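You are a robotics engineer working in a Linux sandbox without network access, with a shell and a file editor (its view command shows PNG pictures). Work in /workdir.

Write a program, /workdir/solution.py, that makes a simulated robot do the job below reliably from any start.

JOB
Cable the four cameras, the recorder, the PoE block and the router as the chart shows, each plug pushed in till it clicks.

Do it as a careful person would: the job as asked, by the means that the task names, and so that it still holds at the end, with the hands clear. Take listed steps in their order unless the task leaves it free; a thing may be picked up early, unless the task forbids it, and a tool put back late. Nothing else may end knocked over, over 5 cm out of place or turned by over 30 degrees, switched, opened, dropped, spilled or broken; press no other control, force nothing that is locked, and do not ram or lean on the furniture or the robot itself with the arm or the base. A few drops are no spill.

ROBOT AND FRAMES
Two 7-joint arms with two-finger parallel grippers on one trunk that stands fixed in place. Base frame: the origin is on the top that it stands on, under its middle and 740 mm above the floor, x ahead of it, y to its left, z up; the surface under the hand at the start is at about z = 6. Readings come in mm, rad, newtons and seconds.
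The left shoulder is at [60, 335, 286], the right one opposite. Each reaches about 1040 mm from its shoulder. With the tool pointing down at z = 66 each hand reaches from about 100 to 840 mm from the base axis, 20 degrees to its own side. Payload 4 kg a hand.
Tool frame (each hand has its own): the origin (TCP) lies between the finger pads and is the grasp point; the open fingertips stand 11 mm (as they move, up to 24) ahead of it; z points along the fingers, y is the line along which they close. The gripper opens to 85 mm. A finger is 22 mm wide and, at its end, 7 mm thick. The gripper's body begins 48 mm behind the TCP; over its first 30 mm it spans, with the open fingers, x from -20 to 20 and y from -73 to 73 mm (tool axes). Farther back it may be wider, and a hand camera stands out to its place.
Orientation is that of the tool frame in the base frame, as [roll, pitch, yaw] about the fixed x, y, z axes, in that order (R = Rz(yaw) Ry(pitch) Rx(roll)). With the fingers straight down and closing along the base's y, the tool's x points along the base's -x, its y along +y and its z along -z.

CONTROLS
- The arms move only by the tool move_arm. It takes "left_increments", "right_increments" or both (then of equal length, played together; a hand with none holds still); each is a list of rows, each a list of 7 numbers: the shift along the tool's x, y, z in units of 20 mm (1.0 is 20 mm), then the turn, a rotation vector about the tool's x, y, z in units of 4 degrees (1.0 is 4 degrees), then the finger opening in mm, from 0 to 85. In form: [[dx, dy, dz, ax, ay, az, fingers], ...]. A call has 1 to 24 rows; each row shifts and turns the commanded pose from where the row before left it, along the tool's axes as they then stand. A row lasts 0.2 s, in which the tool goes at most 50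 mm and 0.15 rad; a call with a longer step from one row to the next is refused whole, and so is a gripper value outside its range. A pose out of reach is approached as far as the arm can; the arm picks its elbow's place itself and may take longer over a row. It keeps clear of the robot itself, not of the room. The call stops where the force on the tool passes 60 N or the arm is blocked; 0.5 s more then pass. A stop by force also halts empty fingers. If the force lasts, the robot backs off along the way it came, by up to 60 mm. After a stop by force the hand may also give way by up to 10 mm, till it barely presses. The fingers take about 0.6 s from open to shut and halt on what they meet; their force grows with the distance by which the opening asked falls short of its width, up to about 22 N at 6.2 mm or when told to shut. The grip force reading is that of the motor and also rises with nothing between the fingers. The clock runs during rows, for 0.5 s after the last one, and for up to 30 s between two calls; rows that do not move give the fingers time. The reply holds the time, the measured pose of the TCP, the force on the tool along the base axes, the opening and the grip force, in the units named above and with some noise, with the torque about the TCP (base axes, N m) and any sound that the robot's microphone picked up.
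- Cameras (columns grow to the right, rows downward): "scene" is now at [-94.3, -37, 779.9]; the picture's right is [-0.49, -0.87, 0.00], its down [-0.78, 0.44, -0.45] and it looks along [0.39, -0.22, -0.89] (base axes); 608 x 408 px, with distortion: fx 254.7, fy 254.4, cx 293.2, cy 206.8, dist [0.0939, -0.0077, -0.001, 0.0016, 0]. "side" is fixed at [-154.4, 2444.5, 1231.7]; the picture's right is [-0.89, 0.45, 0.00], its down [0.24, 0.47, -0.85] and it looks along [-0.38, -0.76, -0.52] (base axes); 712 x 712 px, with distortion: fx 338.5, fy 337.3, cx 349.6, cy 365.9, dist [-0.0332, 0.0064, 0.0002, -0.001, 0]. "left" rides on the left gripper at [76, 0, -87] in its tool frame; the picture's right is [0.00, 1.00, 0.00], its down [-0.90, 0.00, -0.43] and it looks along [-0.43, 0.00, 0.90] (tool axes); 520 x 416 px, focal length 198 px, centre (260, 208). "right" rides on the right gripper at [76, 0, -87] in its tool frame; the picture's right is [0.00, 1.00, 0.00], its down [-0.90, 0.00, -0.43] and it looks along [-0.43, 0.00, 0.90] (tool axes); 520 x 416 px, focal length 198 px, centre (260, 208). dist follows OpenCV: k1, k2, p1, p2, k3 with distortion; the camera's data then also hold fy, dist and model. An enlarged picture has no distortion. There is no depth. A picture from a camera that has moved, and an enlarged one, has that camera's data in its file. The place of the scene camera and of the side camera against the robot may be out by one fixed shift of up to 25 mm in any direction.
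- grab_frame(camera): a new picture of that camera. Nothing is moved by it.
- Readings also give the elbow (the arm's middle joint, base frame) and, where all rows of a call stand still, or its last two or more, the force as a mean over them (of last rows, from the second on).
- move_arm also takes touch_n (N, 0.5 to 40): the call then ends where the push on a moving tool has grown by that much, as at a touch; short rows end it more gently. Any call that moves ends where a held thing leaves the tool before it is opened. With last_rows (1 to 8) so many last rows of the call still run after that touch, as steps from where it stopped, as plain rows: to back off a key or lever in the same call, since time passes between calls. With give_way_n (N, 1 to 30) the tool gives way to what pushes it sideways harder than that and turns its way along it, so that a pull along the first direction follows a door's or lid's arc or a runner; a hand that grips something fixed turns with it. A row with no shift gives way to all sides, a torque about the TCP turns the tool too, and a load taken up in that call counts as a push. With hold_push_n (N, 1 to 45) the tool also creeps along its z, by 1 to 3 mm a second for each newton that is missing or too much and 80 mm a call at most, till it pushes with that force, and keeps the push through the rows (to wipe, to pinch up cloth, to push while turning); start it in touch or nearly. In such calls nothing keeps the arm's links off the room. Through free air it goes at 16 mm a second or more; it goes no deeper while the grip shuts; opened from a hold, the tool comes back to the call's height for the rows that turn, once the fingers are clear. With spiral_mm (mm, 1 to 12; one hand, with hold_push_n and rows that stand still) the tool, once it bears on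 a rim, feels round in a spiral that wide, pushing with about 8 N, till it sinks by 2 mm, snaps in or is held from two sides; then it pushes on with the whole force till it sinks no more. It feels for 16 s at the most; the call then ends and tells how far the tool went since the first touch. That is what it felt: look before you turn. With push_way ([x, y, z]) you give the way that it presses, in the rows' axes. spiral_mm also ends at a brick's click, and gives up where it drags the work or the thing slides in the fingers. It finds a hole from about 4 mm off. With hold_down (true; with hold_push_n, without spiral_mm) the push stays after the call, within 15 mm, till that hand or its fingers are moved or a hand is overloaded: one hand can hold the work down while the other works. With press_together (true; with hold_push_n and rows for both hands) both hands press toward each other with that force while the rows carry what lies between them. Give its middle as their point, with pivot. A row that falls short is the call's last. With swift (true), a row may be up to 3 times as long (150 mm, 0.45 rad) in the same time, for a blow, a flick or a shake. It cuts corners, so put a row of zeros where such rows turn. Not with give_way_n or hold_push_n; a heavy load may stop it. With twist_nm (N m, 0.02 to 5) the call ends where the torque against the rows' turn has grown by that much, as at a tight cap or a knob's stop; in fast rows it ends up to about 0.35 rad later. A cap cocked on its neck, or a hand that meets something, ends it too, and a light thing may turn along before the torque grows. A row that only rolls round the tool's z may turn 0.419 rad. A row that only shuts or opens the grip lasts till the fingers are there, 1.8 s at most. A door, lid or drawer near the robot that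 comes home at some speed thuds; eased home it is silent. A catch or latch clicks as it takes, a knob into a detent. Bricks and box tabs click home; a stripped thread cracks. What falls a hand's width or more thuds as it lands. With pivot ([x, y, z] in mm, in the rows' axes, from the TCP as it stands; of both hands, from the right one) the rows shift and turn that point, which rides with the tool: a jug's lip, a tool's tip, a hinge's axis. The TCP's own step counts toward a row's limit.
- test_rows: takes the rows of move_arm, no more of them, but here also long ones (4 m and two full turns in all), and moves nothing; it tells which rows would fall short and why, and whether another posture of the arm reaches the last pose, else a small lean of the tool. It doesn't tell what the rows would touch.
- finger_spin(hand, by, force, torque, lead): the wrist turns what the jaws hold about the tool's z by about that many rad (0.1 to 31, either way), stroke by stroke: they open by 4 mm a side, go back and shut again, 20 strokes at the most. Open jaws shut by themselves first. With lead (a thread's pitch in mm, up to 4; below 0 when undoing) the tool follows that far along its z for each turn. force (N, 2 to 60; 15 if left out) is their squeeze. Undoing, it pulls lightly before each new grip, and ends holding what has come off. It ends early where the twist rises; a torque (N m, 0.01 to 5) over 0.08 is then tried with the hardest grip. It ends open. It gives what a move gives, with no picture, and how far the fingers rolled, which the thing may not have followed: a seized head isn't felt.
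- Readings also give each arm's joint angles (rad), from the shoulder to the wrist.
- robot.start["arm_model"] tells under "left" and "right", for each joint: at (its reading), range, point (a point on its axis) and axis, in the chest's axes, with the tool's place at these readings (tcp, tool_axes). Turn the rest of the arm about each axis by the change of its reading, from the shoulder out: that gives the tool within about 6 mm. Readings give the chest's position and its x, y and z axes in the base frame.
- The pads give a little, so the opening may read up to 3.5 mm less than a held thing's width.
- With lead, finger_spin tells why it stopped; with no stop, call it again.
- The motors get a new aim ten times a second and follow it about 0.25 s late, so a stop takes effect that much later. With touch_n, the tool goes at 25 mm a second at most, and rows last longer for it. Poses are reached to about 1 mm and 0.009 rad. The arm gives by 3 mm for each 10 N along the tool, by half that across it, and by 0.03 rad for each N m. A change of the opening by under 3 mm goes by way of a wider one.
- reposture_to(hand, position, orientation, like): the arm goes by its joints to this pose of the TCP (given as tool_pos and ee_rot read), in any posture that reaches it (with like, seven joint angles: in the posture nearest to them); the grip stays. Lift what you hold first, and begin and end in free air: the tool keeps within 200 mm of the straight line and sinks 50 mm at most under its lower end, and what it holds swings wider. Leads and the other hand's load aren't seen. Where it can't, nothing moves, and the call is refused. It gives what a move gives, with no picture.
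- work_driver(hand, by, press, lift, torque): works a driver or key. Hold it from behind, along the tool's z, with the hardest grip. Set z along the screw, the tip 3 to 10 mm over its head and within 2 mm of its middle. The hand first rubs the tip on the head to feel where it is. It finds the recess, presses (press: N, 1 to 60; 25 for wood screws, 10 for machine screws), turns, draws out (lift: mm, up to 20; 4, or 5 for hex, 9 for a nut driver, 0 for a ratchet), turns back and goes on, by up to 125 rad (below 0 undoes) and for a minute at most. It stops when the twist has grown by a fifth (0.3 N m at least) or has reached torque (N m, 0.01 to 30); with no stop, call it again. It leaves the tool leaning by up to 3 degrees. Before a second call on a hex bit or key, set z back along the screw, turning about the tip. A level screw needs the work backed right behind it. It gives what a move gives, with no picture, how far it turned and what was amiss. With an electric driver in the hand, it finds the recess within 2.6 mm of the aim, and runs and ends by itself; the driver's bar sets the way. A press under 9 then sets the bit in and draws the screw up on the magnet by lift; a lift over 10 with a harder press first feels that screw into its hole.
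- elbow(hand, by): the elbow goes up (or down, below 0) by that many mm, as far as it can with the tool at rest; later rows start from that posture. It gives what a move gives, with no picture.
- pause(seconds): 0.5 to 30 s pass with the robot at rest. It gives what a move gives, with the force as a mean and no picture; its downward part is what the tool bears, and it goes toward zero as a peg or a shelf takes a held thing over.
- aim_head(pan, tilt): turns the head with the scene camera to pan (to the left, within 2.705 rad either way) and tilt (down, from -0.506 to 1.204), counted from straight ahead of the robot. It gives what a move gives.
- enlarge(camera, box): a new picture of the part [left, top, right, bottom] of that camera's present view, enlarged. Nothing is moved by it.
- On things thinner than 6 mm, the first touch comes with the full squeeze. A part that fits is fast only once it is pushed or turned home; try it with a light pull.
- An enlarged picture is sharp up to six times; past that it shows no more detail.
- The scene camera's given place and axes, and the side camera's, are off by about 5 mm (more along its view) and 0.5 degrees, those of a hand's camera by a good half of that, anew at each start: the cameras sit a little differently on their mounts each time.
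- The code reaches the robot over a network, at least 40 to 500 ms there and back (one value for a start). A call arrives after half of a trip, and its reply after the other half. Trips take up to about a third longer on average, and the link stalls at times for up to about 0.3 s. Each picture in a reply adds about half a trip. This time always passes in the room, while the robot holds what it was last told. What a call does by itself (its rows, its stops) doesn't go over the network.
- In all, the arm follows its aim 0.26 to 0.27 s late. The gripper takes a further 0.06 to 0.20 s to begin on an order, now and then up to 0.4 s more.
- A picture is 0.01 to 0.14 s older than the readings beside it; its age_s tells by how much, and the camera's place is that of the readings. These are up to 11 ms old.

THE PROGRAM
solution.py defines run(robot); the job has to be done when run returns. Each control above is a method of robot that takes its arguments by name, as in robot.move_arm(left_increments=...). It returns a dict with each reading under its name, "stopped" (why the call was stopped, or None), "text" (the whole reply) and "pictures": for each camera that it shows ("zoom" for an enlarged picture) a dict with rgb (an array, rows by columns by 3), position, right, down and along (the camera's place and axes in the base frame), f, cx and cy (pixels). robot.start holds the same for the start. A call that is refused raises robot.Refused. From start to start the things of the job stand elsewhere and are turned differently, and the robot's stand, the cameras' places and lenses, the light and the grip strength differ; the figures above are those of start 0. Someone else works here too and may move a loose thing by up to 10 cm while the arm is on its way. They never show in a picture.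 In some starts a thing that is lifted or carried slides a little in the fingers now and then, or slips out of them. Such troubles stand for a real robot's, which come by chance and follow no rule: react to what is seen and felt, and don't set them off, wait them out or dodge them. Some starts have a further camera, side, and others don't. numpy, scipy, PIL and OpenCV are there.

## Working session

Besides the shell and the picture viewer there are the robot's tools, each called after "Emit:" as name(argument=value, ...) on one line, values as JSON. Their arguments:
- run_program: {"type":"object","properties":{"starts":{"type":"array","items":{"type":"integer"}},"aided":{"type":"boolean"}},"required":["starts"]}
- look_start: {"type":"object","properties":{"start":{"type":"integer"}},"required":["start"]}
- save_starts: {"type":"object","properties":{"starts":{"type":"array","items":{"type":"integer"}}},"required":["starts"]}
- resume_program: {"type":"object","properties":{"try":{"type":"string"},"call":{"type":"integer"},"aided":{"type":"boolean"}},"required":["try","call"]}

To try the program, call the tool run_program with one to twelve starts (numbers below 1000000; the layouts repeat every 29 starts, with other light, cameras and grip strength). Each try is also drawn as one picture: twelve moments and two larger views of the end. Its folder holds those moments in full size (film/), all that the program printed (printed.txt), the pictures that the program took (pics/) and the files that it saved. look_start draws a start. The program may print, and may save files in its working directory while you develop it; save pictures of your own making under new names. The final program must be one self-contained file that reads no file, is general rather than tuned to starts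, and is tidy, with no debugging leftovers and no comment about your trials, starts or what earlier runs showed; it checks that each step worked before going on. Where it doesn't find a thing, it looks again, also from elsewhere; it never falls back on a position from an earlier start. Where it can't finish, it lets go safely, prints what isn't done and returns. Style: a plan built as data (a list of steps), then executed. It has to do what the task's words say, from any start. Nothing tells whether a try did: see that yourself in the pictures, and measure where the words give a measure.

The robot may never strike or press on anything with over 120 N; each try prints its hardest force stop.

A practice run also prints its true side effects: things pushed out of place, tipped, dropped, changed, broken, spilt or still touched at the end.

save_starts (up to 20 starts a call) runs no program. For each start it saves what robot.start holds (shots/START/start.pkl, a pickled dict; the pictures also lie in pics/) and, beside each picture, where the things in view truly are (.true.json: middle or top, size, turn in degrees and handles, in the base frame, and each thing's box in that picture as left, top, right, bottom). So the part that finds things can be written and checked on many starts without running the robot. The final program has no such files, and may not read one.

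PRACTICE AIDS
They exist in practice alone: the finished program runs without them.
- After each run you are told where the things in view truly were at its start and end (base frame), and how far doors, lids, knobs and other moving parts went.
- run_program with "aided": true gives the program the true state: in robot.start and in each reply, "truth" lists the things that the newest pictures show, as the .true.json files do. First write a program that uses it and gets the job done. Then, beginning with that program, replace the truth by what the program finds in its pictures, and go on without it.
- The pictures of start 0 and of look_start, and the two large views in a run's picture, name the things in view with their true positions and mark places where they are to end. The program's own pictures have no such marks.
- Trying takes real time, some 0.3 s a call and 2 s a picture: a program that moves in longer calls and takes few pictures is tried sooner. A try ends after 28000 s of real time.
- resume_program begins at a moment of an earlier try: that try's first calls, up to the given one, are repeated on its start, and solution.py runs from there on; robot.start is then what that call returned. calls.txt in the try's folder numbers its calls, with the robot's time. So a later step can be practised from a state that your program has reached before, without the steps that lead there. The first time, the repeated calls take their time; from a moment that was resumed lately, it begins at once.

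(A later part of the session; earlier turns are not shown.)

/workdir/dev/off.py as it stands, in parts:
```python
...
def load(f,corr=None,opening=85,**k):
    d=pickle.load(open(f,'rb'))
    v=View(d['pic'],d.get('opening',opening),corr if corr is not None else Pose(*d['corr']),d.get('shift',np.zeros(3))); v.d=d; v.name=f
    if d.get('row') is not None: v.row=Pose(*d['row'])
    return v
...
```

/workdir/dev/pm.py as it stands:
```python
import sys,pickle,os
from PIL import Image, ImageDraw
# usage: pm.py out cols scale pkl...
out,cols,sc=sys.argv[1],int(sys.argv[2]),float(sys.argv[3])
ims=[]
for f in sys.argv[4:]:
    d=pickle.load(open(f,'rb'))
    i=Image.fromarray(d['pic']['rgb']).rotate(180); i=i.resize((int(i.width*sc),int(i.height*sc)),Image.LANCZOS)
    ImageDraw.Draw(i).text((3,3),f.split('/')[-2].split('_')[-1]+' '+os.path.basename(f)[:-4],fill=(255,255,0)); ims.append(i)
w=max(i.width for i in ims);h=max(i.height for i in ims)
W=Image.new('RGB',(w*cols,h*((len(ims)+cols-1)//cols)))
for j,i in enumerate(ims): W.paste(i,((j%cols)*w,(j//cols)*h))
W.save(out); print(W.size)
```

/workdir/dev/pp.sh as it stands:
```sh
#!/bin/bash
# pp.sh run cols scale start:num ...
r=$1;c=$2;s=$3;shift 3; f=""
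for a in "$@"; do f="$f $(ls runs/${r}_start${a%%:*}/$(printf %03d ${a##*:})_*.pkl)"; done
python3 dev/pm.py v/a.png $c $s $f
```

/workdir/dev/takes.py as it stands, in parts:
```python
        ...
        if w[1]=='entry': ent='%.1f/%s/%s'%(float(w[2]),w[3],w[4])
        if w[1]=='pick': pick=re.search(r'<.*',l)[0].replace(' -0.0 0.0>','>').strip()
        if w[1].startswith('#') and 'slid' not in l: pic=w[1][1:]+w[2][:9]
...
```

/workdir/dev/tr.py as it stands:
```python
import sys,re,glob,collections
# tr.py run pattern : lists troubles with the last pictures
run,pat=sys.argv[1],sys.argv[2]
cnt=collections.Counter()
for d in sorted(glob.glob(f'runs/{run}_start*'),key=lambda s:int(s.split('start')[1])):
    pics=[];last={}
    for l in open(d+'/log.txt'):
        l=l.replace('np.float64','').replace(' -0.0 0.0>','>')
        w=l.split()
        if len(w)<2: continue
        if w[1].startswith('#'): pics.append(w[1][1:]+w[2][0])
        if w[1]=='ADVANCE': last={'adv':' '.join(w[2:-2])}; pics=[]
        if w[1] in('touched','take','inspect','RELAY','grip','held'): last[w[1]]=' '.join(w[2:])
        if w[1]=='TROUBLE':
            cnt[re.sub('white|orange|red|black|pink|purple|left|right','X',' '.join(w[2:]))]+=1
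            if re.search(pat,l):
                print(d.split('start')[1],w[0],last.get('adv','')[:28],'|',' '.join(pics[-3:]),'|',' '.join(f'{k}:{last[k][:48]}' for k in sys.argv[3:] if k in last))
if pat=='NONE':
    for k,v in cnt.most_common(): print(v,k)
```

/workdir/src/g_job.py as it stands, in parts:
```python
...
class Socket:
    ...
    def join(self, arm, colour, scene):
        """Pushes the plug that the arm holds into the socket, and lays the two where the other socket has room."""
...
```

View /workdir/runs/028_start27/film/08_1093s.png

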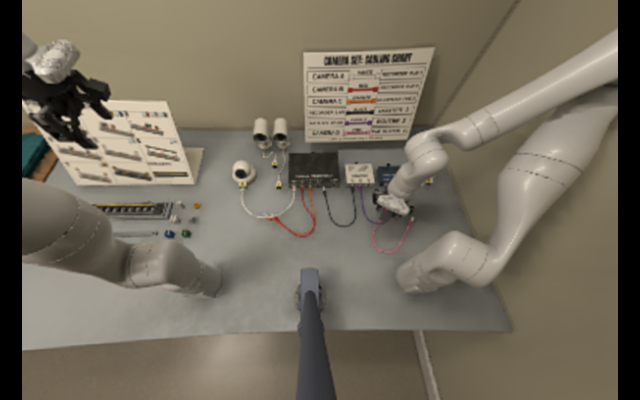

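```bash
cd /workdir; python3 dev/tr.py 028 'did not shut|lost what' take | cut -c1-150; python3 dev/tr.py 028 'caught on' held | cut -c1-130
```

```text
2 372.1 orange ['camera C'] | 32a 33b 34s | take:right 5.0 [0.99, 1.09, -0.52] [0.3, -0.1, 3.1]
2 410.4 orange ['camera C'] | 36a 37b 38s | take:right 4.3 [0.13, 1.57, 1.18] [0.5, -0.3, 1.8]
2 553.3 red ['camera B'] | 47a 48b 49s | take:right 0.0 [-0.39, -0.28, 1.5] [-0.2, -1.2, 1.1]
2 1422.2 black ['recorder LAN'] | 95s 96s 97a | take:right 7.5 [1.44, 3.33, 0.15] [-0.4, -0.9, -0.3]
2 1483.4 black ['recorder LAN'] | 99s 100s 101a | take:right 7.4 [1.38, 2.31, -0.05] [-0.4, -0.1, 0.0]
2 1564.6 orange ['camera C'] | 107a 108b 109s | take:right 4.8 [0.12, 0.54, -0.21] [-0.6, -1.3, 0.9]
4 390.1 orange ['camera C'] | 35a 36b 37s | take:right 4.3 [-0.5, -0.58, -0.24] [-0.5, -0.6, 0.1]
4 1283.7 orange ['camera C'] | 113s 114a 115b | take:right 0.2 [-0.32, -0.3, 0.53] [-0.7, 0.9, 2.4]
9 152.2 white ['camera A', 'recorder | 16a 17b 18h | take:left 13.7 [-0.07, 0.4, 0.12] [0.4, -0.4, -0.1]
9 436.6 orange ['camera C'] | 38a 39b 40s | take:right 3.9 [-0.87, -0.13, -0.24] [0.3, 0.2, -1.1]
9 1209.7 orange ['camera C'] | 91s 92a 93b | take:right 18.0 [0.05, 0.24, 0.86] [-0.2, -0.4, 2.4]
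10 1141.2 orange ['camera C'] | 90a 91b 92h | take:right 13.6 [0.13, 0.65, 0.06] [-0.3, 0.1, 0.7]
13 344.6 white ['camera A', 'recorder | 33a 34b 35s | take:left 8.3 [0.12, 0.14, 0.02] [-0.2, -0.1, -0.4]
13 665.4 red ['camera B'] | 59h 60s 61s | take:left 29.4 [-0.64, 0.19, 0.48] [0.6, -0.1, 2.3]
13 689.0 red ['camera B'] | 61s 62s 63s | take:left 28.6 [0.03, 0.95, 0.28] [0.8, -0.3, -0.1]
13 712.4 red ['camera B'] | 63s 64s 65s | take:left 28.9 [0.36, 0.04, 0.18] [-0.3, 0.2, 0.5]
13 712.4 red ['camera B'] | 63s 64s 65s | take:left 28.9 [0.36, 0.04, 0.18] [-0.3, 0.2, 0.5]
13 807.7 red ['camera B'] | 69h 70s 71s | take:left 28.8 [0.36, 0.33, 0.58] [0.5, -0.4, 1.0]
13 835.2 red ['camera B'] | 72s 73s 74s | take:left 17.2 [0.36, -0.19, 0.08] [-0.3, -0.1, 0.0]
13 863.0 red ['camera B'] | 75s 76s 77s | take:left 29.5 [-0.32, 0.41, -0.12] [0.7, 0.2, 1.1]
13 890.9 red ['camera B'] | 78s 79s 80s | take:left 29.3 [0.21, -0.19, 0.08] [1.0, 0.1, 0.9]
13 890.9 red ['camera B'] | 78s 79s 80s | take:left 29.3 [0.21, -0.19, 0.08] [1.0, 0.1, 0.9]
13 1426.9 orange ['camera C'] | 118s 119s 120s | take:left 17.3 [-0.24, 0.48, 0.38] [0.3, -0.4, -0.6]
17 1581.5 red ['camera B'] | 143s 144a 145b | take:right 0.1 [-0.22, 0.65, 1.83] [0.3, 0.6, 3.4]
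17 1607.4 red ['camera B'] | 146s 147a 148b | 
17 1680.7 red ['camera B'] | 155s 156a 157b | 
19 734.4 red ['camera B'] | 57a 58b 59s | take:right 0.0 [1.0, 2.01, 5.46] [0.2, -1.8, 5.8]
19 781.8 red ['camera B'] | 60s 61a 62b | take:right 12.6 [0.62, 0.55, 2.76] [0.1, -0.4, 2.9]
21 525.7 orange ['camera C'] | 41a 42b 43s | take:right 5.1 [-0.53, 0.6, 1.03] [-0.6, 1.1, 0.0]
21 829.1 red ['camera B'] | 62s 63a 64b | take:right 2.9 [0.31, -0.04, 0.02] [0.5, 0.0, 0.6]
21 866.2 red ['camera B'] | 66a 67b 68h | take:right 13.6 [-0.28, -0.07, 0.08] [-0.8, 0.2, 0.8]
21 1245.8 orange ['camera C'] | 94a 95b 96h | take:right 13.1 [0.53, 0.09, 0.16] [0.3, -0.2, -0.3]
21 1289.4 red ['camera B'] | 99b 100s 101s | take:right 4.0 [0.13, -0.96, -0.09] [-0.3, -0.1, -0.8
21 1426.6 red ['camera B'] | 109s 110s 111h | take:left 20.9 [-0.18, -0.28, -0.42] [0.0, -0.2, 0.0]
21 1679.4 red ['camera B'] | 126s 127h 128s | take:right 13.5 [0.23, 1.11, 1.38] [0.0, 0.7, 0.7]
2 1527.2 orange ['camera C'] | 103a 104b 105h | held:orange <-0.8 0.4 -1.9 | 1.6 -3.7 0.3> 0.28 0.28 
4 425.9 orange ['camera C'] | 39a 40b 41h | held:orange <-0.1 -0.7 -0.2 | -0.2 1.1 -0.5> 0.35 0.4
4 1521.3 orange ['camera C'] | 132s 133a | 
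7 1201.8 black ['router 1'] | 99s 100a 101b | 
7 1310.7 black ['router 1'] | 109s 110a 111b | 
7 1355.4 black ['router 1'] | 112s 113a 114b | 
7 1465.1 black ['router 1'] | 122s 123a | 
7 1545.3 black ['router 1'] | 128s 129a 130b | 
9 488.4 orange ['camera C'] | 42a 43b 44h | held:orange <-0.6 -0.2 -0.1 | 0.1 1.2 -0.1> 0.41 0.51
10 629.4 red ['camera B'] | 49a 50b 51h | held:red <-0.6 0.3 -0.5 | 0.1 3.8 0.2> 0.32 0.34 fron
10 972.7 black ['recorder LAN', 'rout | 77a 78b 79h | held:black <-0.7 -0.0 -0.1 | -0.2 0.5 -0.5> 0.71 0.92
10 1324.2 red ['camera B'] | 105a 106b 107h | held:red <-0.8 0.3 -0.3 | 1.2 2.8 0.2> 0.42 0.41 fron
10 1574.7 black ['recorder LAN', 'rout | 127a 128b 129h | held:black <-0.5 -0.0 -0.2 | 0.1 0.6 -0.3> 0.68 0.92 
13 1259.6 pink ['PoE block 1', 'camera | 106a 107b 108h | held:pink <-0.1 -0.0 -0.1 | 0.4 0.8 0.4> 0.64 0.92 fr
13 1310.3 pink ['PoE block 1', 'camera | 110s 111a 112b | 
14 1560.6 black ['recorder LAN', 'rout | 104s 105a 106b | 
17 588.7 red ['camera B'] | 49s 50a 51b | 
17 860.2 black ['recorder LAN', 'rout | 80s 81a 82b | 
17 915.8 black ['recorder LAN', 'rout | 84s 85a 86b | 
21 1582.0 red ['camera B'] | 120s 121s 122h | held:red <-0.6 0.0 0.1 | 0.4 -0.4 -1.2> 0.62 0.84 fro
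21 1734.2 red ['camera B'] | 129s 130s 131h | held:red <-1.4 0.7 0.2 | 2.5 11.6 -0.1> 0.36 0.41 fro
21 1887.3 orange ['camera C'] | 139s 140s 141h | held:orange <-0.9 -0.2 -0.7 | 0.1 -1.4 -0.3> 0.42 0.4
27 710.2 black ['recorder LAN'] | 56s 57a 58b | 
```

```bash
cd /workdir; grep -h -A3 "slid in" runs/028_start*/log.txt | grep -E "slid in|take" | awk '/slid/{s=$4" "$5" "$6" "$7" "$8" "$9; next} {print $4, s}' | tr '\n' ';'; dev/pp.sh 028 4 0.7 2:32 2:33 2:34 2:49 4:35 4:36 4:37 13:35 9:38 9:39 9:40 21:43
```

```text
13.2 [-2.98, -2.53, 0.63] [0.5, -0.3, 0.3];8.3 [0.22, 0.14, 0.12] [-0.8, -1.0, -0.9];21.3 [0.08, 0.19, -0.12] [-0.3, 0.0, 0.0];17.2 [0.66, -0.19, 0.28] [0.2, -0.2, 0.1];29.5 [-0.22, 0.41, -0.22] [-1.4, 0.1, 1.1];29.3 [-0.09, 0.01, -0.52] [-0.7, -0.5, -0.1];17.3 [-0.04, 0.48, 0.28] [-0.5, 0.1, 0.5];21.7 [1.09, -0.03, 0.58] [1.8, 0.0, 0.0];22.2 [0.64, 0.08, -0.02] [1.5, 0.5, 0.4];0.0 [0.8, 0.71, 2.56] [0.0, -0.8, 1.7];5.0 [1.39, 0.79, -0.82] [-0.5, -0.4, 0.9];4.3 [0.03, 1.77, 1.18] [-0.5, -0.8, 1.1];0.0 [-0.29, -0.08, 1.2] [0.7, -0.3, 0.4];13.3 [-1.37, -1.06, 2.23] [0.2, 0.1, 0.3];12.9 [0.6, 0.15, 5.42] [-0.4, 0.2, 0.1];4.8 [-0.08, 0.44, -0.71] [1.0, 0.0, 0.4];5.1 [-0.63, 0.8, 0.93] [-1.6, 1.0, -0.2];4.0 [0.13, -0.96, -0.09] [-0.2, -0.9, 0.4];13.2 [-0.2, 0.34, 1.24] [-1.5, -0.9, 1.5];13.5 [0.03, 1.21, 1.18] [-1.2, -0.4, 0.5];13.5 [1.22, -0.64, 0.62] [0.7, 0.8, -0.1];13.2 [0.04, 0.88, -0.14] [0.3, -0.3, 1.0];4.3 [-0.3, -0.18, -0.14] [-1.3, -0.1, -0.1];13.1 [-0.73, 0.29, 1.06] [-2.5, 0.1, 0.1];14.3 [0.55, -0.66, 0.96] [-0.5, 0.0, 0.2];13.4 [-0.2, -0.15, 0.46] [-0.4, -1.0, 0.2];13.6 [0.66, 0.8, 2.72] [0.4, 0.4, -0.3];3.9 [-0.87, 0.07, 0.06] [-0.1, 0.4, -0.2];(1456, 873)
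```

View /workdir/v/a.png

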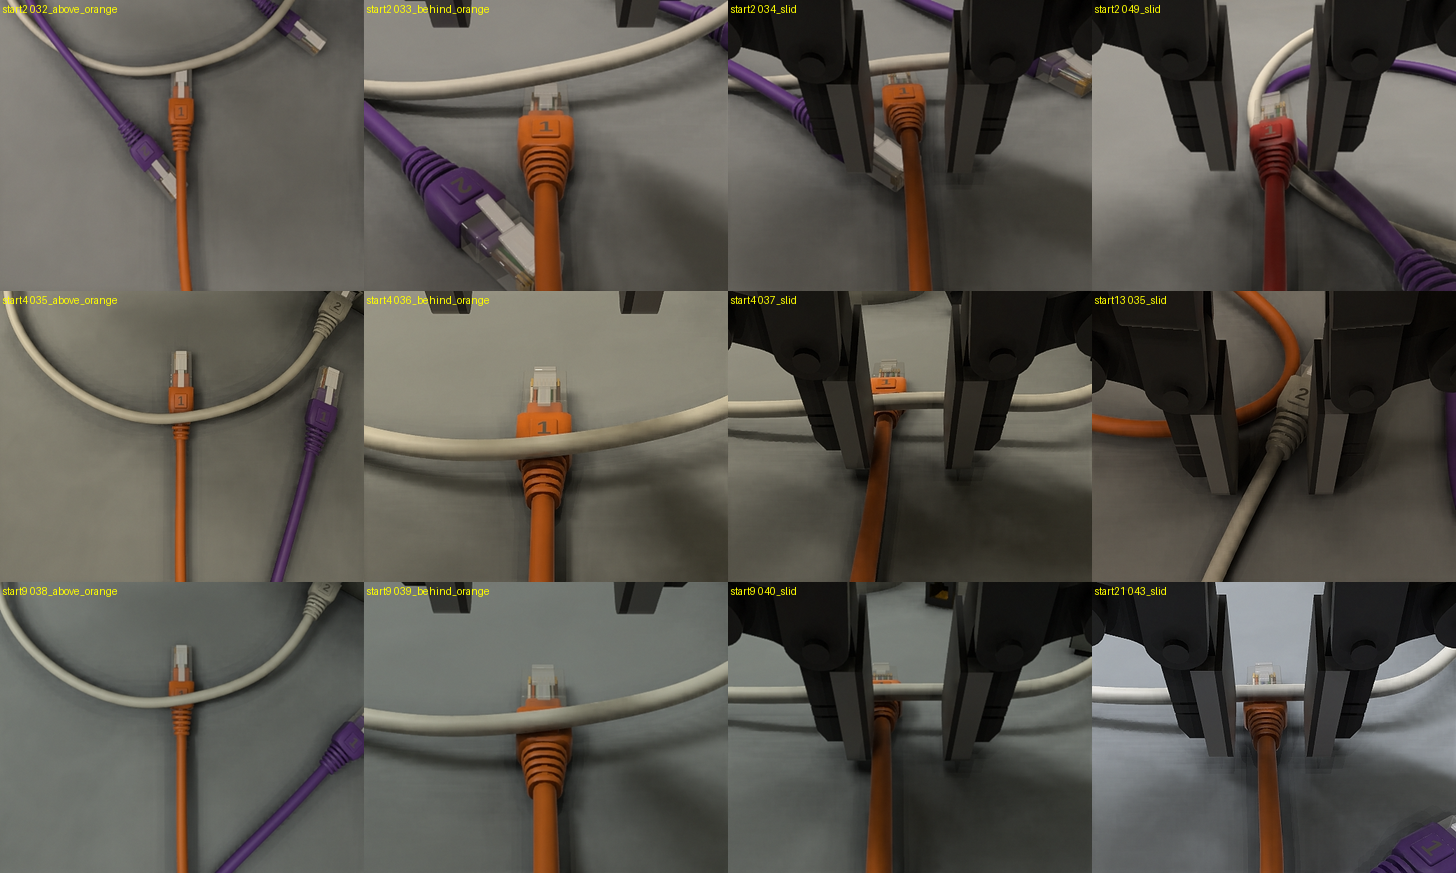

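```bash
cd /workdir; ls -d runs/02[2345]*; ls runs/023_start* | head -70 | tr '\n' ' '; grep -v "marks\|calib\|travel" runs/023_start*/log.txt | head -50 | cut -c1-200; grep -h "pick" runs/028_start*/log.txt runs/026_start*/log.txt | grep "camera [BC]" | grep -o "camera . <[^>]*>" | sed 's/ -0.0 0.0>//; s/camera //; s/ [0-9.]* |//' | tr '\n' ';' | cut -c1-100
```

```text
runs/022_start13
runs/022_start14
runs/022_start17
runs/022_start19
runs/022_start23
runs/022_start4
runs/023_start13
runs/023_start17
runs/023_start2
runs/023_start23
runs/024_start0
runs/024_start13
runs/024_start14
runs/024_start2
runs/024_start21
runs/024_start27
runs/024_start7
runs/024_start9
runs/025_start0
runs/025_start13
runs/025_start14
runs/025_start17
runs/025_start19
runs/025_start2
runs/025_start21
runs/025_start23
runs/025_start27
runs/025_start4
runs/025_start7
runs/023_start13: 001_right_cal.pkl 002_right_cal.pkl 003_right_cal.pkl 004_right_cal.pkl 005_right_cal.pkl 006_survey0.pkl 007_above_red.pkl 008_behind_red.pkl 009_z100.pkl 010_z200.pkl 011_z300.pkl 012_z380.pkl 013_over.pkl 014_d250.pkl 015_d130.pkl 016_d30.pkl 017_survey1.pkl 018_survey2.pkl calls.txt film film.png log.txt pics printed.txt solution.py  runs/023_start17: 001_right_cal.pkl 002_right_cal.pkl 003_right_cal.pkl 004_right_cal.pkl 005_right_cal.pkl 006_survey0.pkl 007_above_red.pkl 008_behind_red.pkl 009_y0.pkl 010_y60.pkl 011_y120.pkl 012_y180.pkl 013_y200.pkl 014_survey1.pkl calls.txt film film.png log.txt pics printed.txt solution.py  runs/023_start2: 001_right_cal.pkl 002_right_cal.pkl 003_right_cal.pkl 004_right_cal.pkl 005_right_cal.pkl 006_survey0.pkl calls.txt film film.png log.txt pics printed.txt solution.py  runs/023_start23: 001_right_cal.pkl 002_right_cal.pkl 003_right_cal.pkl 004_right_cal.pkl runs/023_start13/log.txt: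   0.0 C
runs/023_start13/log.txt:   9.8 #1 right_cal
runs/023_start13/log.txt:  12.5 #2 right_cal
runs/023_start13/log.txt:  15.3 #3 right_cal
runs/023_start13/log.txt:  18.1 #4 right_cal
runs/023_start13/log.txt:  20.9 #5 right_cal
runs/023_start13/log.txt:  33.0 #6 survey0
runs/023_start13/log.txt:  33.0 [<302.7 -99.8 5.0 | 0.8 -0.0 0.0>, <303.5 -191.6 5.0 | 0.7 -0.0 0.0>]
runs/023_start13/log.txt:  33.0    reposture left [-1.6, 0.21, -1.41, 2.46, 2.34, -1.01, 2.32] 2 28.23
runs/023_start13/log.txt:  49.0 #7 above_red
runs/023_start13/log.txt:  51.8 #8 behind_red
runs/023_start13/log.txt:  51.8 inspect red <-60.8 -294.6 3.6 | 0.3 0.1 0.8> 0.73 0.51 0.67
runs/023_start13/log.txt:  59.0 take right 13.0 [-0.46, -0.2, 0.12] [-0.1, 0.4, 0.2]
runs/023_start13/log.txt:  65.2 #9 z100
runs/023_start13/log.txt:  65.2 z100 <275.5 -191.2 119.6 | -179.4 -0.0 179.7> [0.1, 0.4, -0.3] 13.0
runs/023_start13/log.txt:  72.1 #10 z200
runs/023_start13/log.txt:  72.1 z200 <246.2 -192.0 220.3 | -179.4 -0.0 179.7> [-0.4, 0.4, 0.6] 13.0
runs/023_start13/log.txt:  79.0 #11 z300
runs/023_start13/log.txt:  79.0 z300 <226.5 -192.2 320.2 | -179.4 -0.0 179.7> [-0.3, -0.1, -1.0] 13.0
runs/023_start13/log.txt:  84.9 #12 z380
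runs/023_start13/log.txt:  84.9 z380 <225.7 -192.3 399.8 | -179.4 -0.0 179.7> [-0.2, -0.7, 0.0] 13.0
runs/023_start13/log.txt:  84.9    reposture left [-1.06, 0.37, 0.0, 2.0, 2.75, -1.58, 2.79] 2 40.0
runs/023_start13/log.txt: 110.2 #13 over
runs/023_start13/log.txt: 110.2 over <236.3 190.6 399.0 | -179.9 -0.0 179.7> [0.1, 0.6, -0.3] 13.0
runs/023_start13/log.txt: 118.2 #14 d250
runs/023_start13/log.txt: 118.2 d250 <246.0 171.1 271.6 | -179.9 -0.0 179.7> [-0.2, 0.0, 0.1] 13.0
runs/023_start13/log.txt: 126.4 #15 d130
runs/023_start13/log.txt: 126.4 d130 <277.5 111.4 150.4 | -179.9 -0.0 179.7> [0.5, 0.1, -0.1] 13.0
runs/023_start13/log.txt: 133.6 #16 d30
runs/023_start13/log.txt: 133.6 d30 <296.9 71.4 51.0 | -179.9 -0.0 179.7> [0.3, 0.7, 0.3] 13.0
runs/023_start13/log.txt: 137.5    stopped right the force on the tool changed by as much as was asked; the c <296.7 72.3 24.7 | -179.9 -0.0 179.7> [0.4, 0.6, 0.4]
runs/023_start13/log.txt: 144.8 #17 survey1
runs/023_start13/log.txt: 148.8 #18 survey2
runs/023_start17/log.txt:   0.0 D
runs/023_start17/log.txt:   6.3    reposture right [0.14, 0.77, -1.17, 1.5, 0.71, 1.35, 1.78] 3 12.79
runs/023_start17/log.txt:  30.5 #1 right_cal
runs/023_start17/log.txt:  33.0 #2 right_cal
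runs/023_start17/log.txt:  35.4 #3 right_cal
runs/023_start17/log.txt:  37.9 #4 right_cal
runs/023_start17/log.txt:  40.5 #5 right_cal
runs/023_start17/log.txt:  52.4 #6 survey0
runs/023_start17/log.txt:  52.4 [<292.0 -194.2 5.0 | 0.8 -0.0 0.0>, <293.2 -286.1 5.0 | 1.1 -0.0 0.0>]
runs/023_start17/log.txt:  52.4    reposture left [-1.29, 0.2, -1.59, 2.5, 2.01, -0.71, 2.21] 3 7.98
runs/023_start17/log.txt:  70.5 #7 above_red
runs/023_start17/log.txt:  73.0 #8 behind_red
runs/023_start17/log.txt:  73.0 inspect red <-71.7 -197.3 4.4 | 0.6 0.9 -0.0> 0.73 0.62 0.67
runs/023_start17/log.txt:  79.6 take right 13.5 [-0.59, 0.97, 0.02] [-0.1, 1.1, -0.3]
runs/023_start17/log.txt:  84.7 #9 y0
runs/023_start17/log.txt:  84.7 y0 <284.9 -192.6 99.2 | -179.4 -0.0 -179.9> [0.2, -0.2, -0.2] 13.5
runs/023_start17/log.txt:  89.9 #10 y60
C <-138.8 236.3 26.1;B <-76.8 113.6 35.5;B <-89.4 108.0 39.7;C <-58.2 65.5 26.2;C <-18.1 37.5 7.1;B 
```

```bash
cd /workdir; cat > dev/second.py <<'E'
import sys,re,glob
# where the second plug was first seen after the first was seated, with the leads that were in by then
for run in sys.argv[1:]:
  res={}
  for d in sorted(glob.glob(f'runs/{run}_start*'),key=lambda s:int(s.split('start')[1])):
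    seated={}; want=None
    for l in open(d+'/log.txt'):
        w=l.split()
        if len(w)<3: continue
        if w[1]=='SEATED':
            seated.setdefault(w[2],[]).append(' '.join(w[3:]))
            if len(seated[w[2]])==1: want=w[2]
        if w[1]=='plugs' and w[2]==want:
            m=re.search(r'<(\S+) (\S+) \S+ \| (\S+)',l)
            ctx=''.join(c[0].upper() if len(seated.get(c,[]))==2 else c[0] for c in('white','orange','red') if c in seated and c!=want) if want in('white','orange','red') else ''
            res.setdefault((want,seated[want][0],ctx),[]).append(d.split('start')[1]+':'+('(%.0f,%.0f,%.0f)'%tuple(map(float,m.groups())) if m else '-')); want=None
  for k,v in sorted(res.items()): print(run,k,' '.join(v))
E
python3 dev/second.py 026 028
```

```text
026 ('black', 'recorder LAN', '') 1:(-131,-249,-40) 3:(-130,-251,-35) 6:(-37,-326,-22) 17:(-131,-248,-40)
026 ('black', 'router 1', '') 0:(-53,-108,21) 4:(-52,-129,16) 9:(-63,-144,9) 11:(-53,-107,22) 23:(-56,-97,22)
026 ('orange', 'recorder PoE 3', '') 3:(-60,75,28) 6:(-50,58,19) 17:(-62,62,24) 23:(-52,60,20)
026 ('orange', 'recorder PoE 3', 'W') 0:(-76,100,41) 1:(-63,72,28) 4:(-132,29,35) 5:(-66,79,18) 9:(-124,52,41) 10:(-40,75,7) 11:(-131,29,36) 14:(-47,76,14)
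026 ('pink', 'PoE block 1', '') 1:(-59,-529,-21) 3:(-52,-528,-21) 9:(-52,-528,-21) 23:(-62,-534,-24)
026 ('pink', 'camera D', '') 0:(-119,-422,37) 5:(-42,-420,13) 6:(-40,-419,14) 10:(-58,-391,27) 11:(-67,-398,27) 14:(-79,-436,18) 17:(-62,-380,26)
026 ('purple', 'PoE block uplink', '') 0:(-52,-244,20) 3:(-54,-243,21) 5:(-52,-243,19) 9:(-50,-244,19) 11:(-52,-242,20) 14:(-51,-240,20) 17:(-50,-240,21) 23:(-54,-239,22)
026 ('purple', 'router 2', '') 1:(-52,-389,-21) 6:(-54,-387,-21) 10:(-49,-385,-20)
026 ('red', 'recorder PoE 2', 'O') 3:(-52,94,23) 23:(-60,111,30)
026 ('red', 'recorder PoE 2', 'WO') 0:(-69,89,24) 1:(-57,87,20) 6:(-106,104,44) 10:(-77,122,35) 11:(-52,86,20) 14:(-51,107,36) 17:(-74,123,34)
026 ('red', 'recorder PoE 2', 'Wo') 4:(-135,37,34) 5:(-87,129,42) 9:(-116,42,17)
026 ('white', 'camera A', '') 0:(-51,79,-21) 1:(-50,85,-19) 4:(-57,87,-19) 10:(-58,80,-21) 14:(-51,82,-20)
026 ('white', 'camera A', 'O') 6:(-51,80,-21)
026 ('white', 'recorder PoE 1', '') 5:(-102,-121,-33) 9:(-51,121,20) 11:(-47,121,19)
026 ('white', 'recorder PoE 1', 'O') 17:(-47,132,8)
026 ('white', 'recorder PoE 1', 'OR') 3:(-61,142,29) 23:(-57,147,23)
028 ('black', 'recorder LAN', '') 7:- 17:(49,43,6)
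028 ('black', 'router 1', '') 2:- 4:(-52,-109,20) 5:(-62,-116,20) 9:(-51,-99,8) 13:- 19:(-54,-109,22) 21:(-57,-90,25) 27:(-16,-233,0)
028 ('orange', 'recorder PoE 3', '') 5:(-53,59,21) 7:(-56,60,21) 13:(-57,63,21) 17:(-65,66,25) 19:(-63,62,24) 27:(-56,60,22)
028 ('orange', 'recorder PoE 3', 'W') 2:(-118,20,34) 4:(-101,45,35) 9:(-102,39,34) 14:(-108,15,15) 21:(-102,35,33)
028 ('orange', 'recorder PoE 3', 'Wr') 10:(-58,66,26)
028 ('pink', 'PoE block 1', '') 2:(-51,-526,-18) 4:(-56,-529,-20) 7:(-60,-529,-23) 9:(-51,-528,-20) 14:(-50,-528,-20) 19:(-56,-533,-24) 21:(-49,-526,-18)
028 ('pink', 'camera D', '') 5:(-64,-389,28) 10:(-49,-407,19) 17:(-50,-402,23) 27:(-51,-407,21)
028 ('purple', 'PoE block uplink', '') 2:(-55,-242,21) 4:(-56,-238,23) 9:(-52,-243,21) 10:(-53,-244,21) 14:(-50,-227,20) 17:(-52,-243,22) 19:(-48,-242,19) 21:(-53,-243,21)
028 ('purple', 'router 2', '') 5:(-47,-387,-19) 7:(-51,-386,-20) 13:(-60,-388,-22) 27:(-68,-385,-26)
028 ('red', 'recorder PoE 2', 'W') 10:(-77,114,36)
028 ('red', 'recorder PoE 2', 'WO') 5:(-125,102,46) 7:(-138,38,34) 19:(-133,146,64)
028 ('red', 'recorder PoE 2', 'Wo') 2:(-135,123,62) 4:(-61,89,22) 9:(-51,73,10) 13:(-63,108,28) 17:(-137,38,35) 21:(-143,84,52) 27:(-15,-34,0)
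028 ('white', 'camera A', '') 9:(-48,81,-20) 14:(-52,79,-22)
028 ('white', 'camera A', 'O') 7:(-56,73,-24)
028 ('white', 'camera A', 'o') 17:(-54,83,-20)
028 ('white', 'recorder PoE 1', '') 2:(-58,82,9) 4:(-49,121,20) 10:(-52,121,20) 21:(-50,123,20)
028 ('white', 'recorder PoE 1', 'O') 5:(-50,120,19) 19:(-52,126,21)
028 ('white', 'recorder PoE 1', 'o') 13:(-50,123,21) 27:(-62,123,25)
```

```bash
cd /workdir; python3 - <<'E'
import pickle,glob,numpy as np
for f in sorted(glob.glob('runs/023_start13/0*.pkl'))[8:]:
    d=pickle.load(open(f,'rb')); t=d.get('truth') or []
    print(f[-14:],[(x['name'][:16],np.round(x.get('centre',x.get('middle',[0]))).tolist()) for x in t if 'red' in x['name']])
E
dev/pp.sh 023 4 0.7 13:9 13:10 13:11 13:12 13:13 13:14 13:15 13:16
```

```text
3/009_z100.pkl []
3/010_z200.pkl []
3/011_z300.pkl []
3/012_z380.pkl []
3/013_over.pkl []
3/014_d250.pkl []
3/015_d130.pkl []
13/016_d30.pkl []
17_survey1.pkl []
18_survey2.pkl []
(1456, 582)
```

View /workdir/v/a.png

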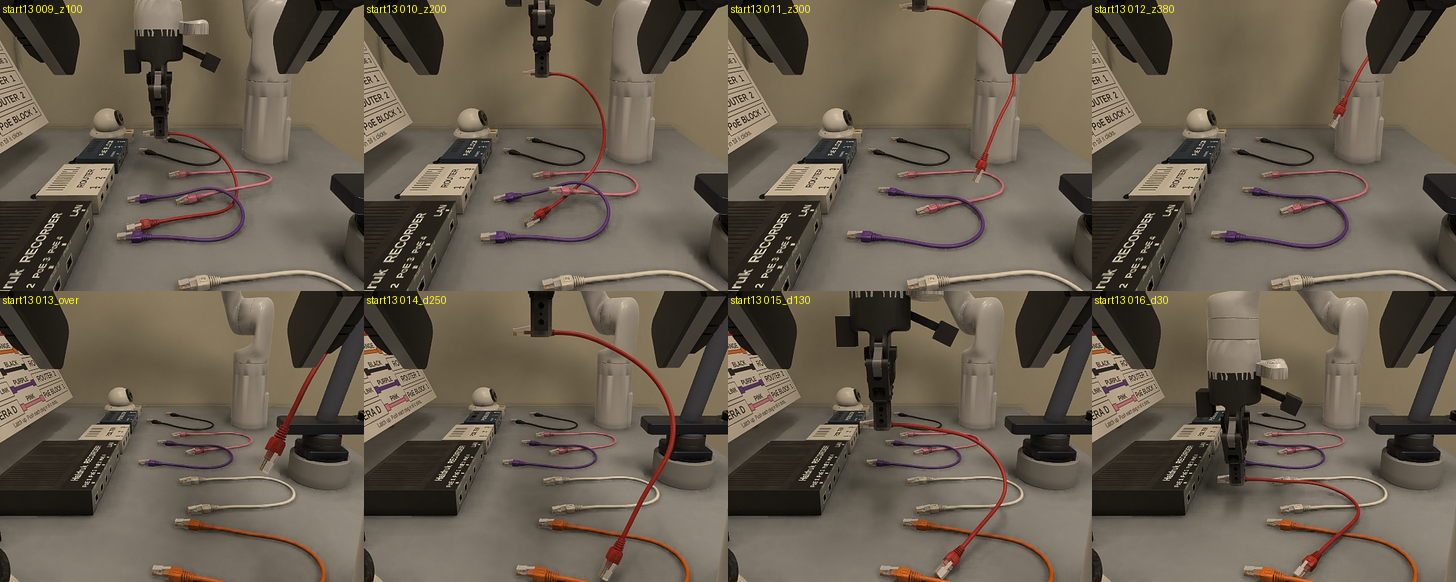

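```bash
cd /workdir; for s in runs/028_start*; do grep -B1 "cable was caught" $s/log.txt | grep -v "TROUBLE\|^--" | sed "s/^/${s##*start} /; s/the force on the tool changed by as much as was asked; the c/T/" | cut -c1-150; done; python3 - <<'E'
exec(open('/workdir/dev/off.py').read())
for n,px in(('010_z200',(530-364,222)),('011_z300',(977-728,181)),('014_d250',(606-364,578-291)),('015_d130',(922-728,578-291))):
    v=load(f'/workdir/runs/023_start13/{n}.pkl'); uv=np.array(px)/0.7
    ray=v.camera.R@np.append((uv-v.centre)/v.f,1)
    print(n,v.camera.p,[ (v.camera.p+ray*(z-v.camera.p[2])/ray[2]).round() for z in(2,15,45)])
E
```

```text
10  629.4    stopped right T <248.4 114.6 93.0 | -152.3 25.6 179.1> [3.7, 3.2, -2.6]
10  972.7    stopped right T <255.9 -437.3 133.3 | 162.1 -9.5 179.8> [4.7, -1.1, -5.6]
10 1324.2    stopped right T <252.1 109.3 92.6 | -160.0 21.7 178.6> [3.4, 3.1, -3.8]
10 1574.7    stopped right T <231.1 -427.0 89.5 | 160.9 -9.4 179.8> [5.1, 2.1, -4.1]
13 1259.6    stopped right T <228.1 -229.5 92.0 | -171.2 -8.8 179.9> [5.2, -0.8, -3.9]
13 1310.3    stopped right T <220.9 -237.2 26.3 | -173.0 -11.9 -179.1> [1.6, -0.2, -0.1]
14 1560.6    stopped right T <266.8 -390.2 33.5 | 145.5 -8.8 179.4> [3.5, -0.3, 0.0]
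17  588.7    stopped right the force on the tool passed its limit at 198 N (the reading <272.0 106.7 168.6 | -155.6 51.8 168.5> [0.3, -0.5, -2.7]
17  860.2    stopped right the arm was blocked (upper arm on something outside); the co <196.3 -493.4 27.3 | -176.8 -9.9 -179.9> [-0.7, 0.4, 0.3]
17  915.8    stopped right the arm was blocked (upper arm on something outside); the co <196.3 -494.1 27.6 | -176.4 -10.2 -179.7> [0.4, 0.5, 0.0]
2 1527.2    stopped right T <310.1 92.6 97.7 | -157.2 18.7 179.3> [4.5, 1.4, -4.7]
21 1582.0    stopped right T <322.9 207.3 35.2 | 179.5 26.3 178.8> [-0.1, 0.6, 0.5]
21 1734.2    stopped right T <319.6 203.7 35.2 | 177.4 38.5 178.9> [0.2, -0.2, -0.4]
21 1887.3    stopped right T <321.5 171.9 38.7 | 179.7 25.3 179.9> [-0.3, 0.1, 2.2]
27  710.2    stopped right T <387.0 -178.5 33.2 | 177.8 5.1 -179.8> [-0.5, -0.5, 0.2]
4  425.9    stopped right T <304.4 29.9 95.8 | -161.6 21.4 177.9> [-0.5, -0.4, 0.8]
4 1521.3    stopped right T <283.7 -38.3 73.1 | -53.8 -0.2 -179.7> [4.8, -0.2, -3.5]
7 1201.8    stopped right T <385.8 -107.3 32.9 | -177.0 0.3 -179.9> [0.4, -0.5, -0.3]
7 1310.7    stopped right T <386.8 -106.9 33.9 | -179.2 5.0 -179.6> [0.6, 0.8, 0.2]
7 1355.4    stopped right T <387.2 -106.8 35.3 | -180.0 -0.0 -179.9> [0.2, 0.3, 0.3]
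7 1465.1    stopped right T <366.2 -106.7 27.6 | 179.4 -0.0 -180.0> [-0.5, 0.2, -6.2]
7 1545.3    stopped right T <388.4 -106.8 33.5 | -179.8 5.0 -179.7> [-0.1, 1.7, 0.6]
9  488.4    stopped right T <308.4 186.3 93.1 | -157.7 22.4 178.3> [1.6, 0.8, -3.8]
010_z200 [243.6 270.6 252. ] [array([  101., -2288.,     2.]), array([  108., -2155.,    15.]), array([  126., -1848.,    45.])]
011_z300 [243.6 270.6 252. ] [array([ 491., -757.,    2.]), array([ 478., -704.,   15.]), array([ 448., -580.,   45.])]
014_d250 [244.  530.4 251.9] [array([-204., 3081.,    2.]), array([-180., 2948.,   15.]), array([-127., 2642.,   45.])]
015_d130 [244.  530.4 251.9] [array([ 151., 3046.,    2.]), array([ 156., 2915.,   15.]), array([ 167., 2613.,   45.])]
```

```bash
cd /workdir; dev/pp.sh 028 4 0.7 10:76 10:80 13:105 13:110 14:104 17:80 7:99 2:95; python3 - <<'E'
exec(open('/workdir/dev/off.py').read())
for n,px in(('010_z200',(530-364,222)),('011_z300',(977-728,181)),('014_d250',(606-364,578-291)),('015_d130',(922-728,578-291))):
    v=load(f'/workdir/runs/023_start13/{n}.pkl'); uv=np.array(px)*v.rgb.shape[1]/364
    ray=v.camera.R@np.append((uv-v.centre)/v.f,1)
    print(n,v.rgb.shape,[ (v.camera.p+ray*(z-v.camera.p[2])/ray[2]).round() for z in(2,15,45)])
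E
```

```text
(1456, 582)
010_z200 (416, 520, 3) [array([  101., -2288.,     2.]), array([  108., -2155.,    15.]), array([  126., -1848.,    45.])]
011_z300 (416, 520, 3) [array([ 491., -757.,    2.]), array([ 478., -704.,   15.]), array([ 448., -580.,   45.])]
014_d250 (416, 520, 3) [array([-204., 3081.,    2.]), array([-180., 2948.,   15.]), array([-127., 2642.,   45.])]
015_d130 (416, 520, 3) [array([ 151., 3046.,    2.]), array([ 156., 2915.,   15.]), array([ 167., 2613.,   45.])]
```

View /workdir/v/a.png

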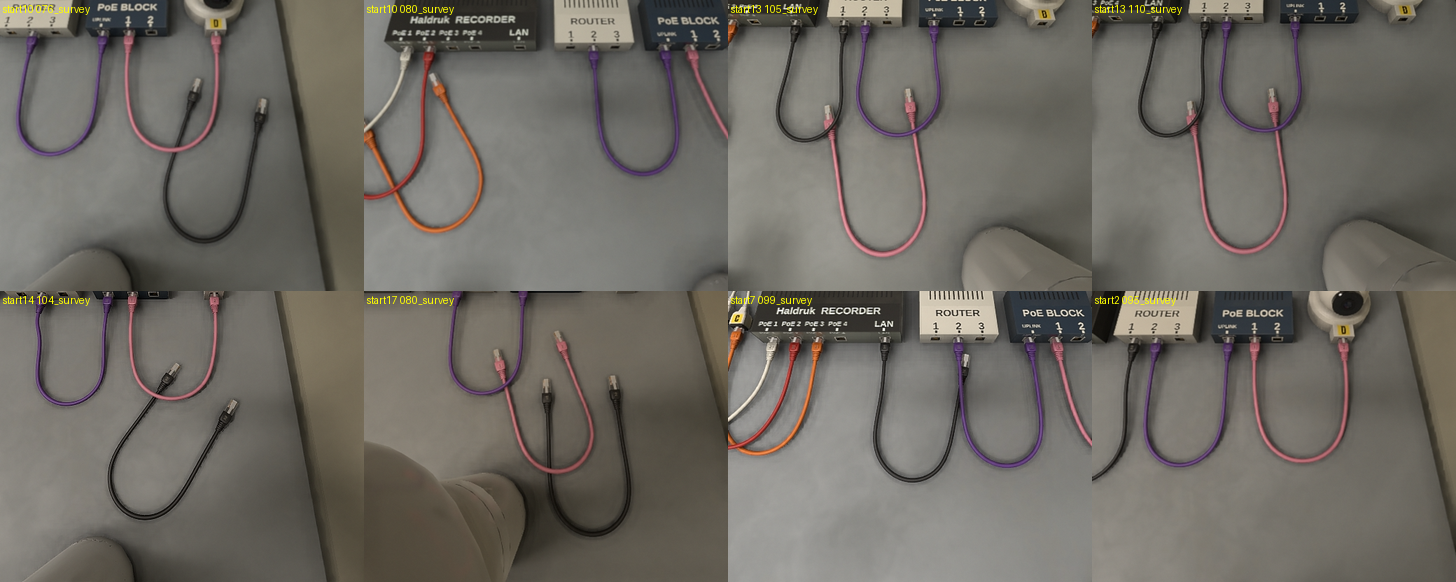

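```bash
cd /workdir; f(){ echo "=== $1"; awk -v a=$2 -v b=$3 '$1>=a && $1<=b' runs/028_start$1/log.txt | grep -v "letter\|   press\|travel\|steered${4:+\\|$4}" | sed 's/ -0.0 0.0>/>/g; s/the force on the tool changed by as much as was asked; the c/T/' | cut -c1-150; }; f 5 440 470; f 2 584 720 "stopped\|#" | head -40;  f 19 1290 1420 "stopped\|#" | head -34
```

```text
=== 5
 441.5 probe [0.2, -0.2] [-2.49, 0.24, -1.14] [-15.3, -0.2, 1.0] [15.7, 0.9, -1.5]
 444.1 probe [0.4, 0.0] [-2.45, 0.9, -0.34] [-18.3, -0.8, 1.2] [18.6, 0.8, -1.3]
 445.9 #41 held_orange
 445.9 held orange <-1.1 -0.1 -0.6 | 0.5 4.0 0.1> 0.69 0.84 front 3.21
 445.9 #42 holder
 445.9 socket held <-0.8 0.1 -0.0 | -0.1 0.0 -0.0> 0.82 0.8 front 1.2
 445.9 plug from holder <0.9 -0.1 -0.0 | 0.0 0.0 -0.0> 0.48 0.69
 445.9 notch <-0.0 -0.0 3.0 | -0.0 0.0 -0.0> 0.78
 449.4 probe [0.0, -0.2] [-1.71, 0.04, -1.89] [-13.4, -1.3, 3.9] [13.7, -0.4, -3.5]
 452.0 probe [0.0, -0.2] [-2.14, 0.2, -1.25] [-17.2, 0.0, 2.2] [16.3, 0.2, -2.4]
 454.6 probe [0.2, 0.2] [11.98, -0.42, 0.67] [-11.3, -0.2, 1.5] [11.6, -0.6, -1.2]
 456.2 harder [12.21, -0.06, 1.05] [-17.6, -1.7, 2.6] 1
 459.3    stopped left the force on the tool changed by as much as was asked (hand  <459.5 84.1 34.8 | -179.6 -30.4 -179.5> [2.2, 0.3, -0.1]
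 460.5    stopped left the force on the tool passed its limit at 60 N (the readings <464.0 86.8 75.4 | -179.3 -29.6 -179.8> [2.5, -2.5, 4.3]
=== 2
 584.5 take right 13.3 [-0.37, -0.76, 2.03] [-0.2, 0.2, -0.4]
 587.3 held red <-0.6 -0.3 1.3 | 0.5 5.0 -0.4> 0.36 0.36 front 2.64
 601.1 socket <30.5 63.8 6.9 | -1.2> 0.79
 601.1 socket <103.0 84.4 6.9 | 1.9> 0.78
 607.6 socket near <103.1 83.9 6.5 | 3.7 0.7 -0.3> 0.81 lean 10
 607.6 entry 0.0 28 0
 614.9 take left 21.0 [1.41, 0.61, -0.52] [-0.6, 0.3, -0.7]
 625.0 landed <11.0 99.6 6.7 | 0.2 -0.2 0.0> [1.0, -0.3, 1.3]
 643.1 pressed <0.4 0.1 -4.2 | 0.1 0.2 -0.3> [0.6, 2.1, 6.7]
 644.9 socket held <-3.6 -0.0 -0.0 | 1.3 -0.0 -0.0> 0.81 1.0 front 5.22
 655.2 held red <0.6 -2.4 -0.6 | 1.8 -12.0 -1.0> 0.49 0.79 front 3.61
 655.2 socket held <0.0 -0.2 -0.0 | 0.1> 0.81 1.0 front 5.17
 655.2 plug from holder <-5.1 0.4 0.0 | 0.2 0.0 0.0> 0.25 0.26
 655.2 notch <0.0 -0.4 7.0 | 0.0 0.0 0.0> 0.44
 661.1 probe [0.0, 0.0] [3.58, -2.76, -5.69] [-1.0, -0.1, 0.0] [2.0, -0.2, 6.3]
 663.8 poke [0.0, 0.0] [17.23, 0.71, 0.57] [0.7, 0.2, 0.2] 0
 664.9 harder [18.8, 1.14, 0.35] [-0.8, -0.5, 0.4] 0
 670.6 probe [0.0, 0.0] [5.04, 0.32, -0.39] [0.4, 0.1, 0.7] [1.1, -0.2, 6.2]
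 673.1 poke [0.0, 0.0] [16.16, 0.82, 0.11] [-0.7, 0.3, 0.1] 0
 674.4 harder [18.15, 0.36, -0.25] [-0.3, -0.2, 0.6] 0
 679.8 probe [0.0, -0.2] [4.28, 0.7, -0.09] [-0.4, -0.2, -0.2] [1.5, 0.2, 4.8]
 682.3 poke [0.0, -0.2] [16.88, 0.59, -0.71] [-0.6, 0.0, 1.4] 0
 683.4 harder [18.79, 0.53, 0.34] [-0.6, 0.2, 0.0] 0
 689.1 probe [-0.2, -0.2] [3.95, -0.49, -1.19] [0.6, 0.4, 0.2] [2.4, 0.9, 6.4]
 691.6 poke [-0.2, -0.2] [17.17, 0.06, 0.19] [0.3, -0.6, 0.1] 0
 692.7 harder [18.22, 0.35, 0.42] [-0.5, 0.3, 1.0] 0
 698.1 probe [0.2, -0.4] [3.85, -1.09, -0.51] [-0.5, 0.3, -0.4] [1.6, 0.5, 6.5]
 700.6 poke [0.2, -0.4] [15.77, -0.41, -1.53] [-0.5, -0.7, 0.8] 0
 701.8 harder [18.76, 0.34, 0.05] [-0.5, 0.3, 0.1] 0
 707.2 probe [0.2, -0.6] [4.14, 0.03, -0.13] [-0.2, -0.4, 0.2] [1.3, -0.3, 7.0]
 709.8 poke [0.2, -0.6] [17.16, 0.49, -0.44] [-0.1, -1.2, 0.1] 0
 710.9 harder [17.98, 0.33, -0.41] [-1.3, 0.4, -0.3] 0
 716.3 probe [-0.2, 0.0] [3.8, -0.41, 0.88] [-0.3, 0.5, -0.7] [2.4, 0.7, 6.2]
 719.2 poke [-0.2, 0.0] [16.22, 0.63, -0.82] [0.3, -0.1, 0.6] 0
=== 19
1295.0 take left 21.0 [-0.22, 2.06, -0.32] [1.0, 0.3, -0.9]
1304.7 landed <9.7 111.1 7.4 | -0.1 0.1 0.1> [1.4, -0.6, 0.5]
1322.4 pressed <1.1 -0.9 -4.5 | 0.1 0.0 -0.1> [-2.1, 0.8, 8.4]
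1324.1 socket held <0.2 -0.9 -0.0 | 0.1 -0.0 -0.0> 0.8 1.0 front 2.16
1327.2 held red <-0.6 -0.1 0.3 | 0.3 -1.1 0.4> 0.57 0.7 front 3.56
1327.2 socket held <0.2 0.0 -0.0 | -0.0 -0.0 -0.0> 0.8 1.0 front 1.97
1327.2 plug from holder <1.7 -1.9 0.0 | 0.0 -0.0 -0.0> 0.0 0.0
1327.2 notch <0.0 -0.9 -2.6 | -0.0 0.0 -0.0> 0.0
1347.6 probe [0.0, 0.0] [2.55, -103.39, 54.42] [0.2, 0.1, -0.3] [-0.3, 0.1, 6.6]
1366.0 poke [0.0, 0.0] [3.42, -100.02, 52.56] [0.2, -0.3, -0.2] 0
1379.1 probe [0.0, 0.0] [9.31, -100.03, 51.53] [0.0, 0.4, -0.3] [0.1, 0.2, 6.7]
1396.9 poke [0.0, 0.0] [9.32, -98.84, 51.63] [-0.1, 0.2, -0.4] 0
1414.5 harder [9.32, -98.84, 51.53] [0.0, 0.1, -0.7] 0
```

```bash
cd /workdir; for s in 4 13 17 21 27; do echo -n "$s: "; grep "#" runs/028_start$s/log.txt | grep -E "socket|holder|raised|parted" | awk '{printf "%s@%d%s ", substr($2,2), $1, substr($3,1,1) (length($3)==7?"S":"")}'; echo; done
```

```text
4: 14@107sS 15@114s 16@129r 17@133p 52@557sS 53@565s 54@599h 56@608h 95@1161sS 96@1163sS 97@1166sS 98@1168sS 99@1171sS 100@1174sS 101@1176sS 102@1178sS 103@1181sS 104@1183sS 105@1186sS 106@1189sS 
13: 14@114sS 15@121s 16@134r 17@139p 56@589sS 57@596s 59@634h 60@647sS 61@658s 62@674sS 63@681s 64@698sS 65@705s 70@787sS 71@800s 72@816sS 73@823s 75@844sS 76@851s 78@872sS 79@879s 117@1388sS 118@1396s 121@1436sS 122@1443s 124@1485h 126@1495h 128@1564h 130@1636h 132@1709h 
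17: 14@122sS 15@129s 16@141r 17@153p 56@643sS 57@649sS 58@652sS 59@654sS 60@657sS 61@660sS 62@662sS 63@665sS 64@668sS 65@670sS 66@673sS 67@676sS 101@1101sS 102@1108s 103@1142h 105@1152h 
21: 14@123sS 107@1334sS 108@1341s 109@1375sS 110@1382s 111@1417h 120@1526sS 121@1537s 122@1572h 128@1670sS 129@1684sS 130@1691s 131@1724h 139@1839sS 140@1846s 141@1878h 
27: 14@117sS 110@1556sS 111@1563s 112@1595h 114@1604h 116@1675h 118@1745h 124@1842sS 125@1849s 126@1883h 128@1894h 
```

```bash
cd /workdir; dev/pp.sh 028 4 0.7 4:52 4:95 13:56 13:59 13:60 13:72 17:56 17:101 21:107 21:120 27:110 27:114
```

```text
(1456, 873)
```

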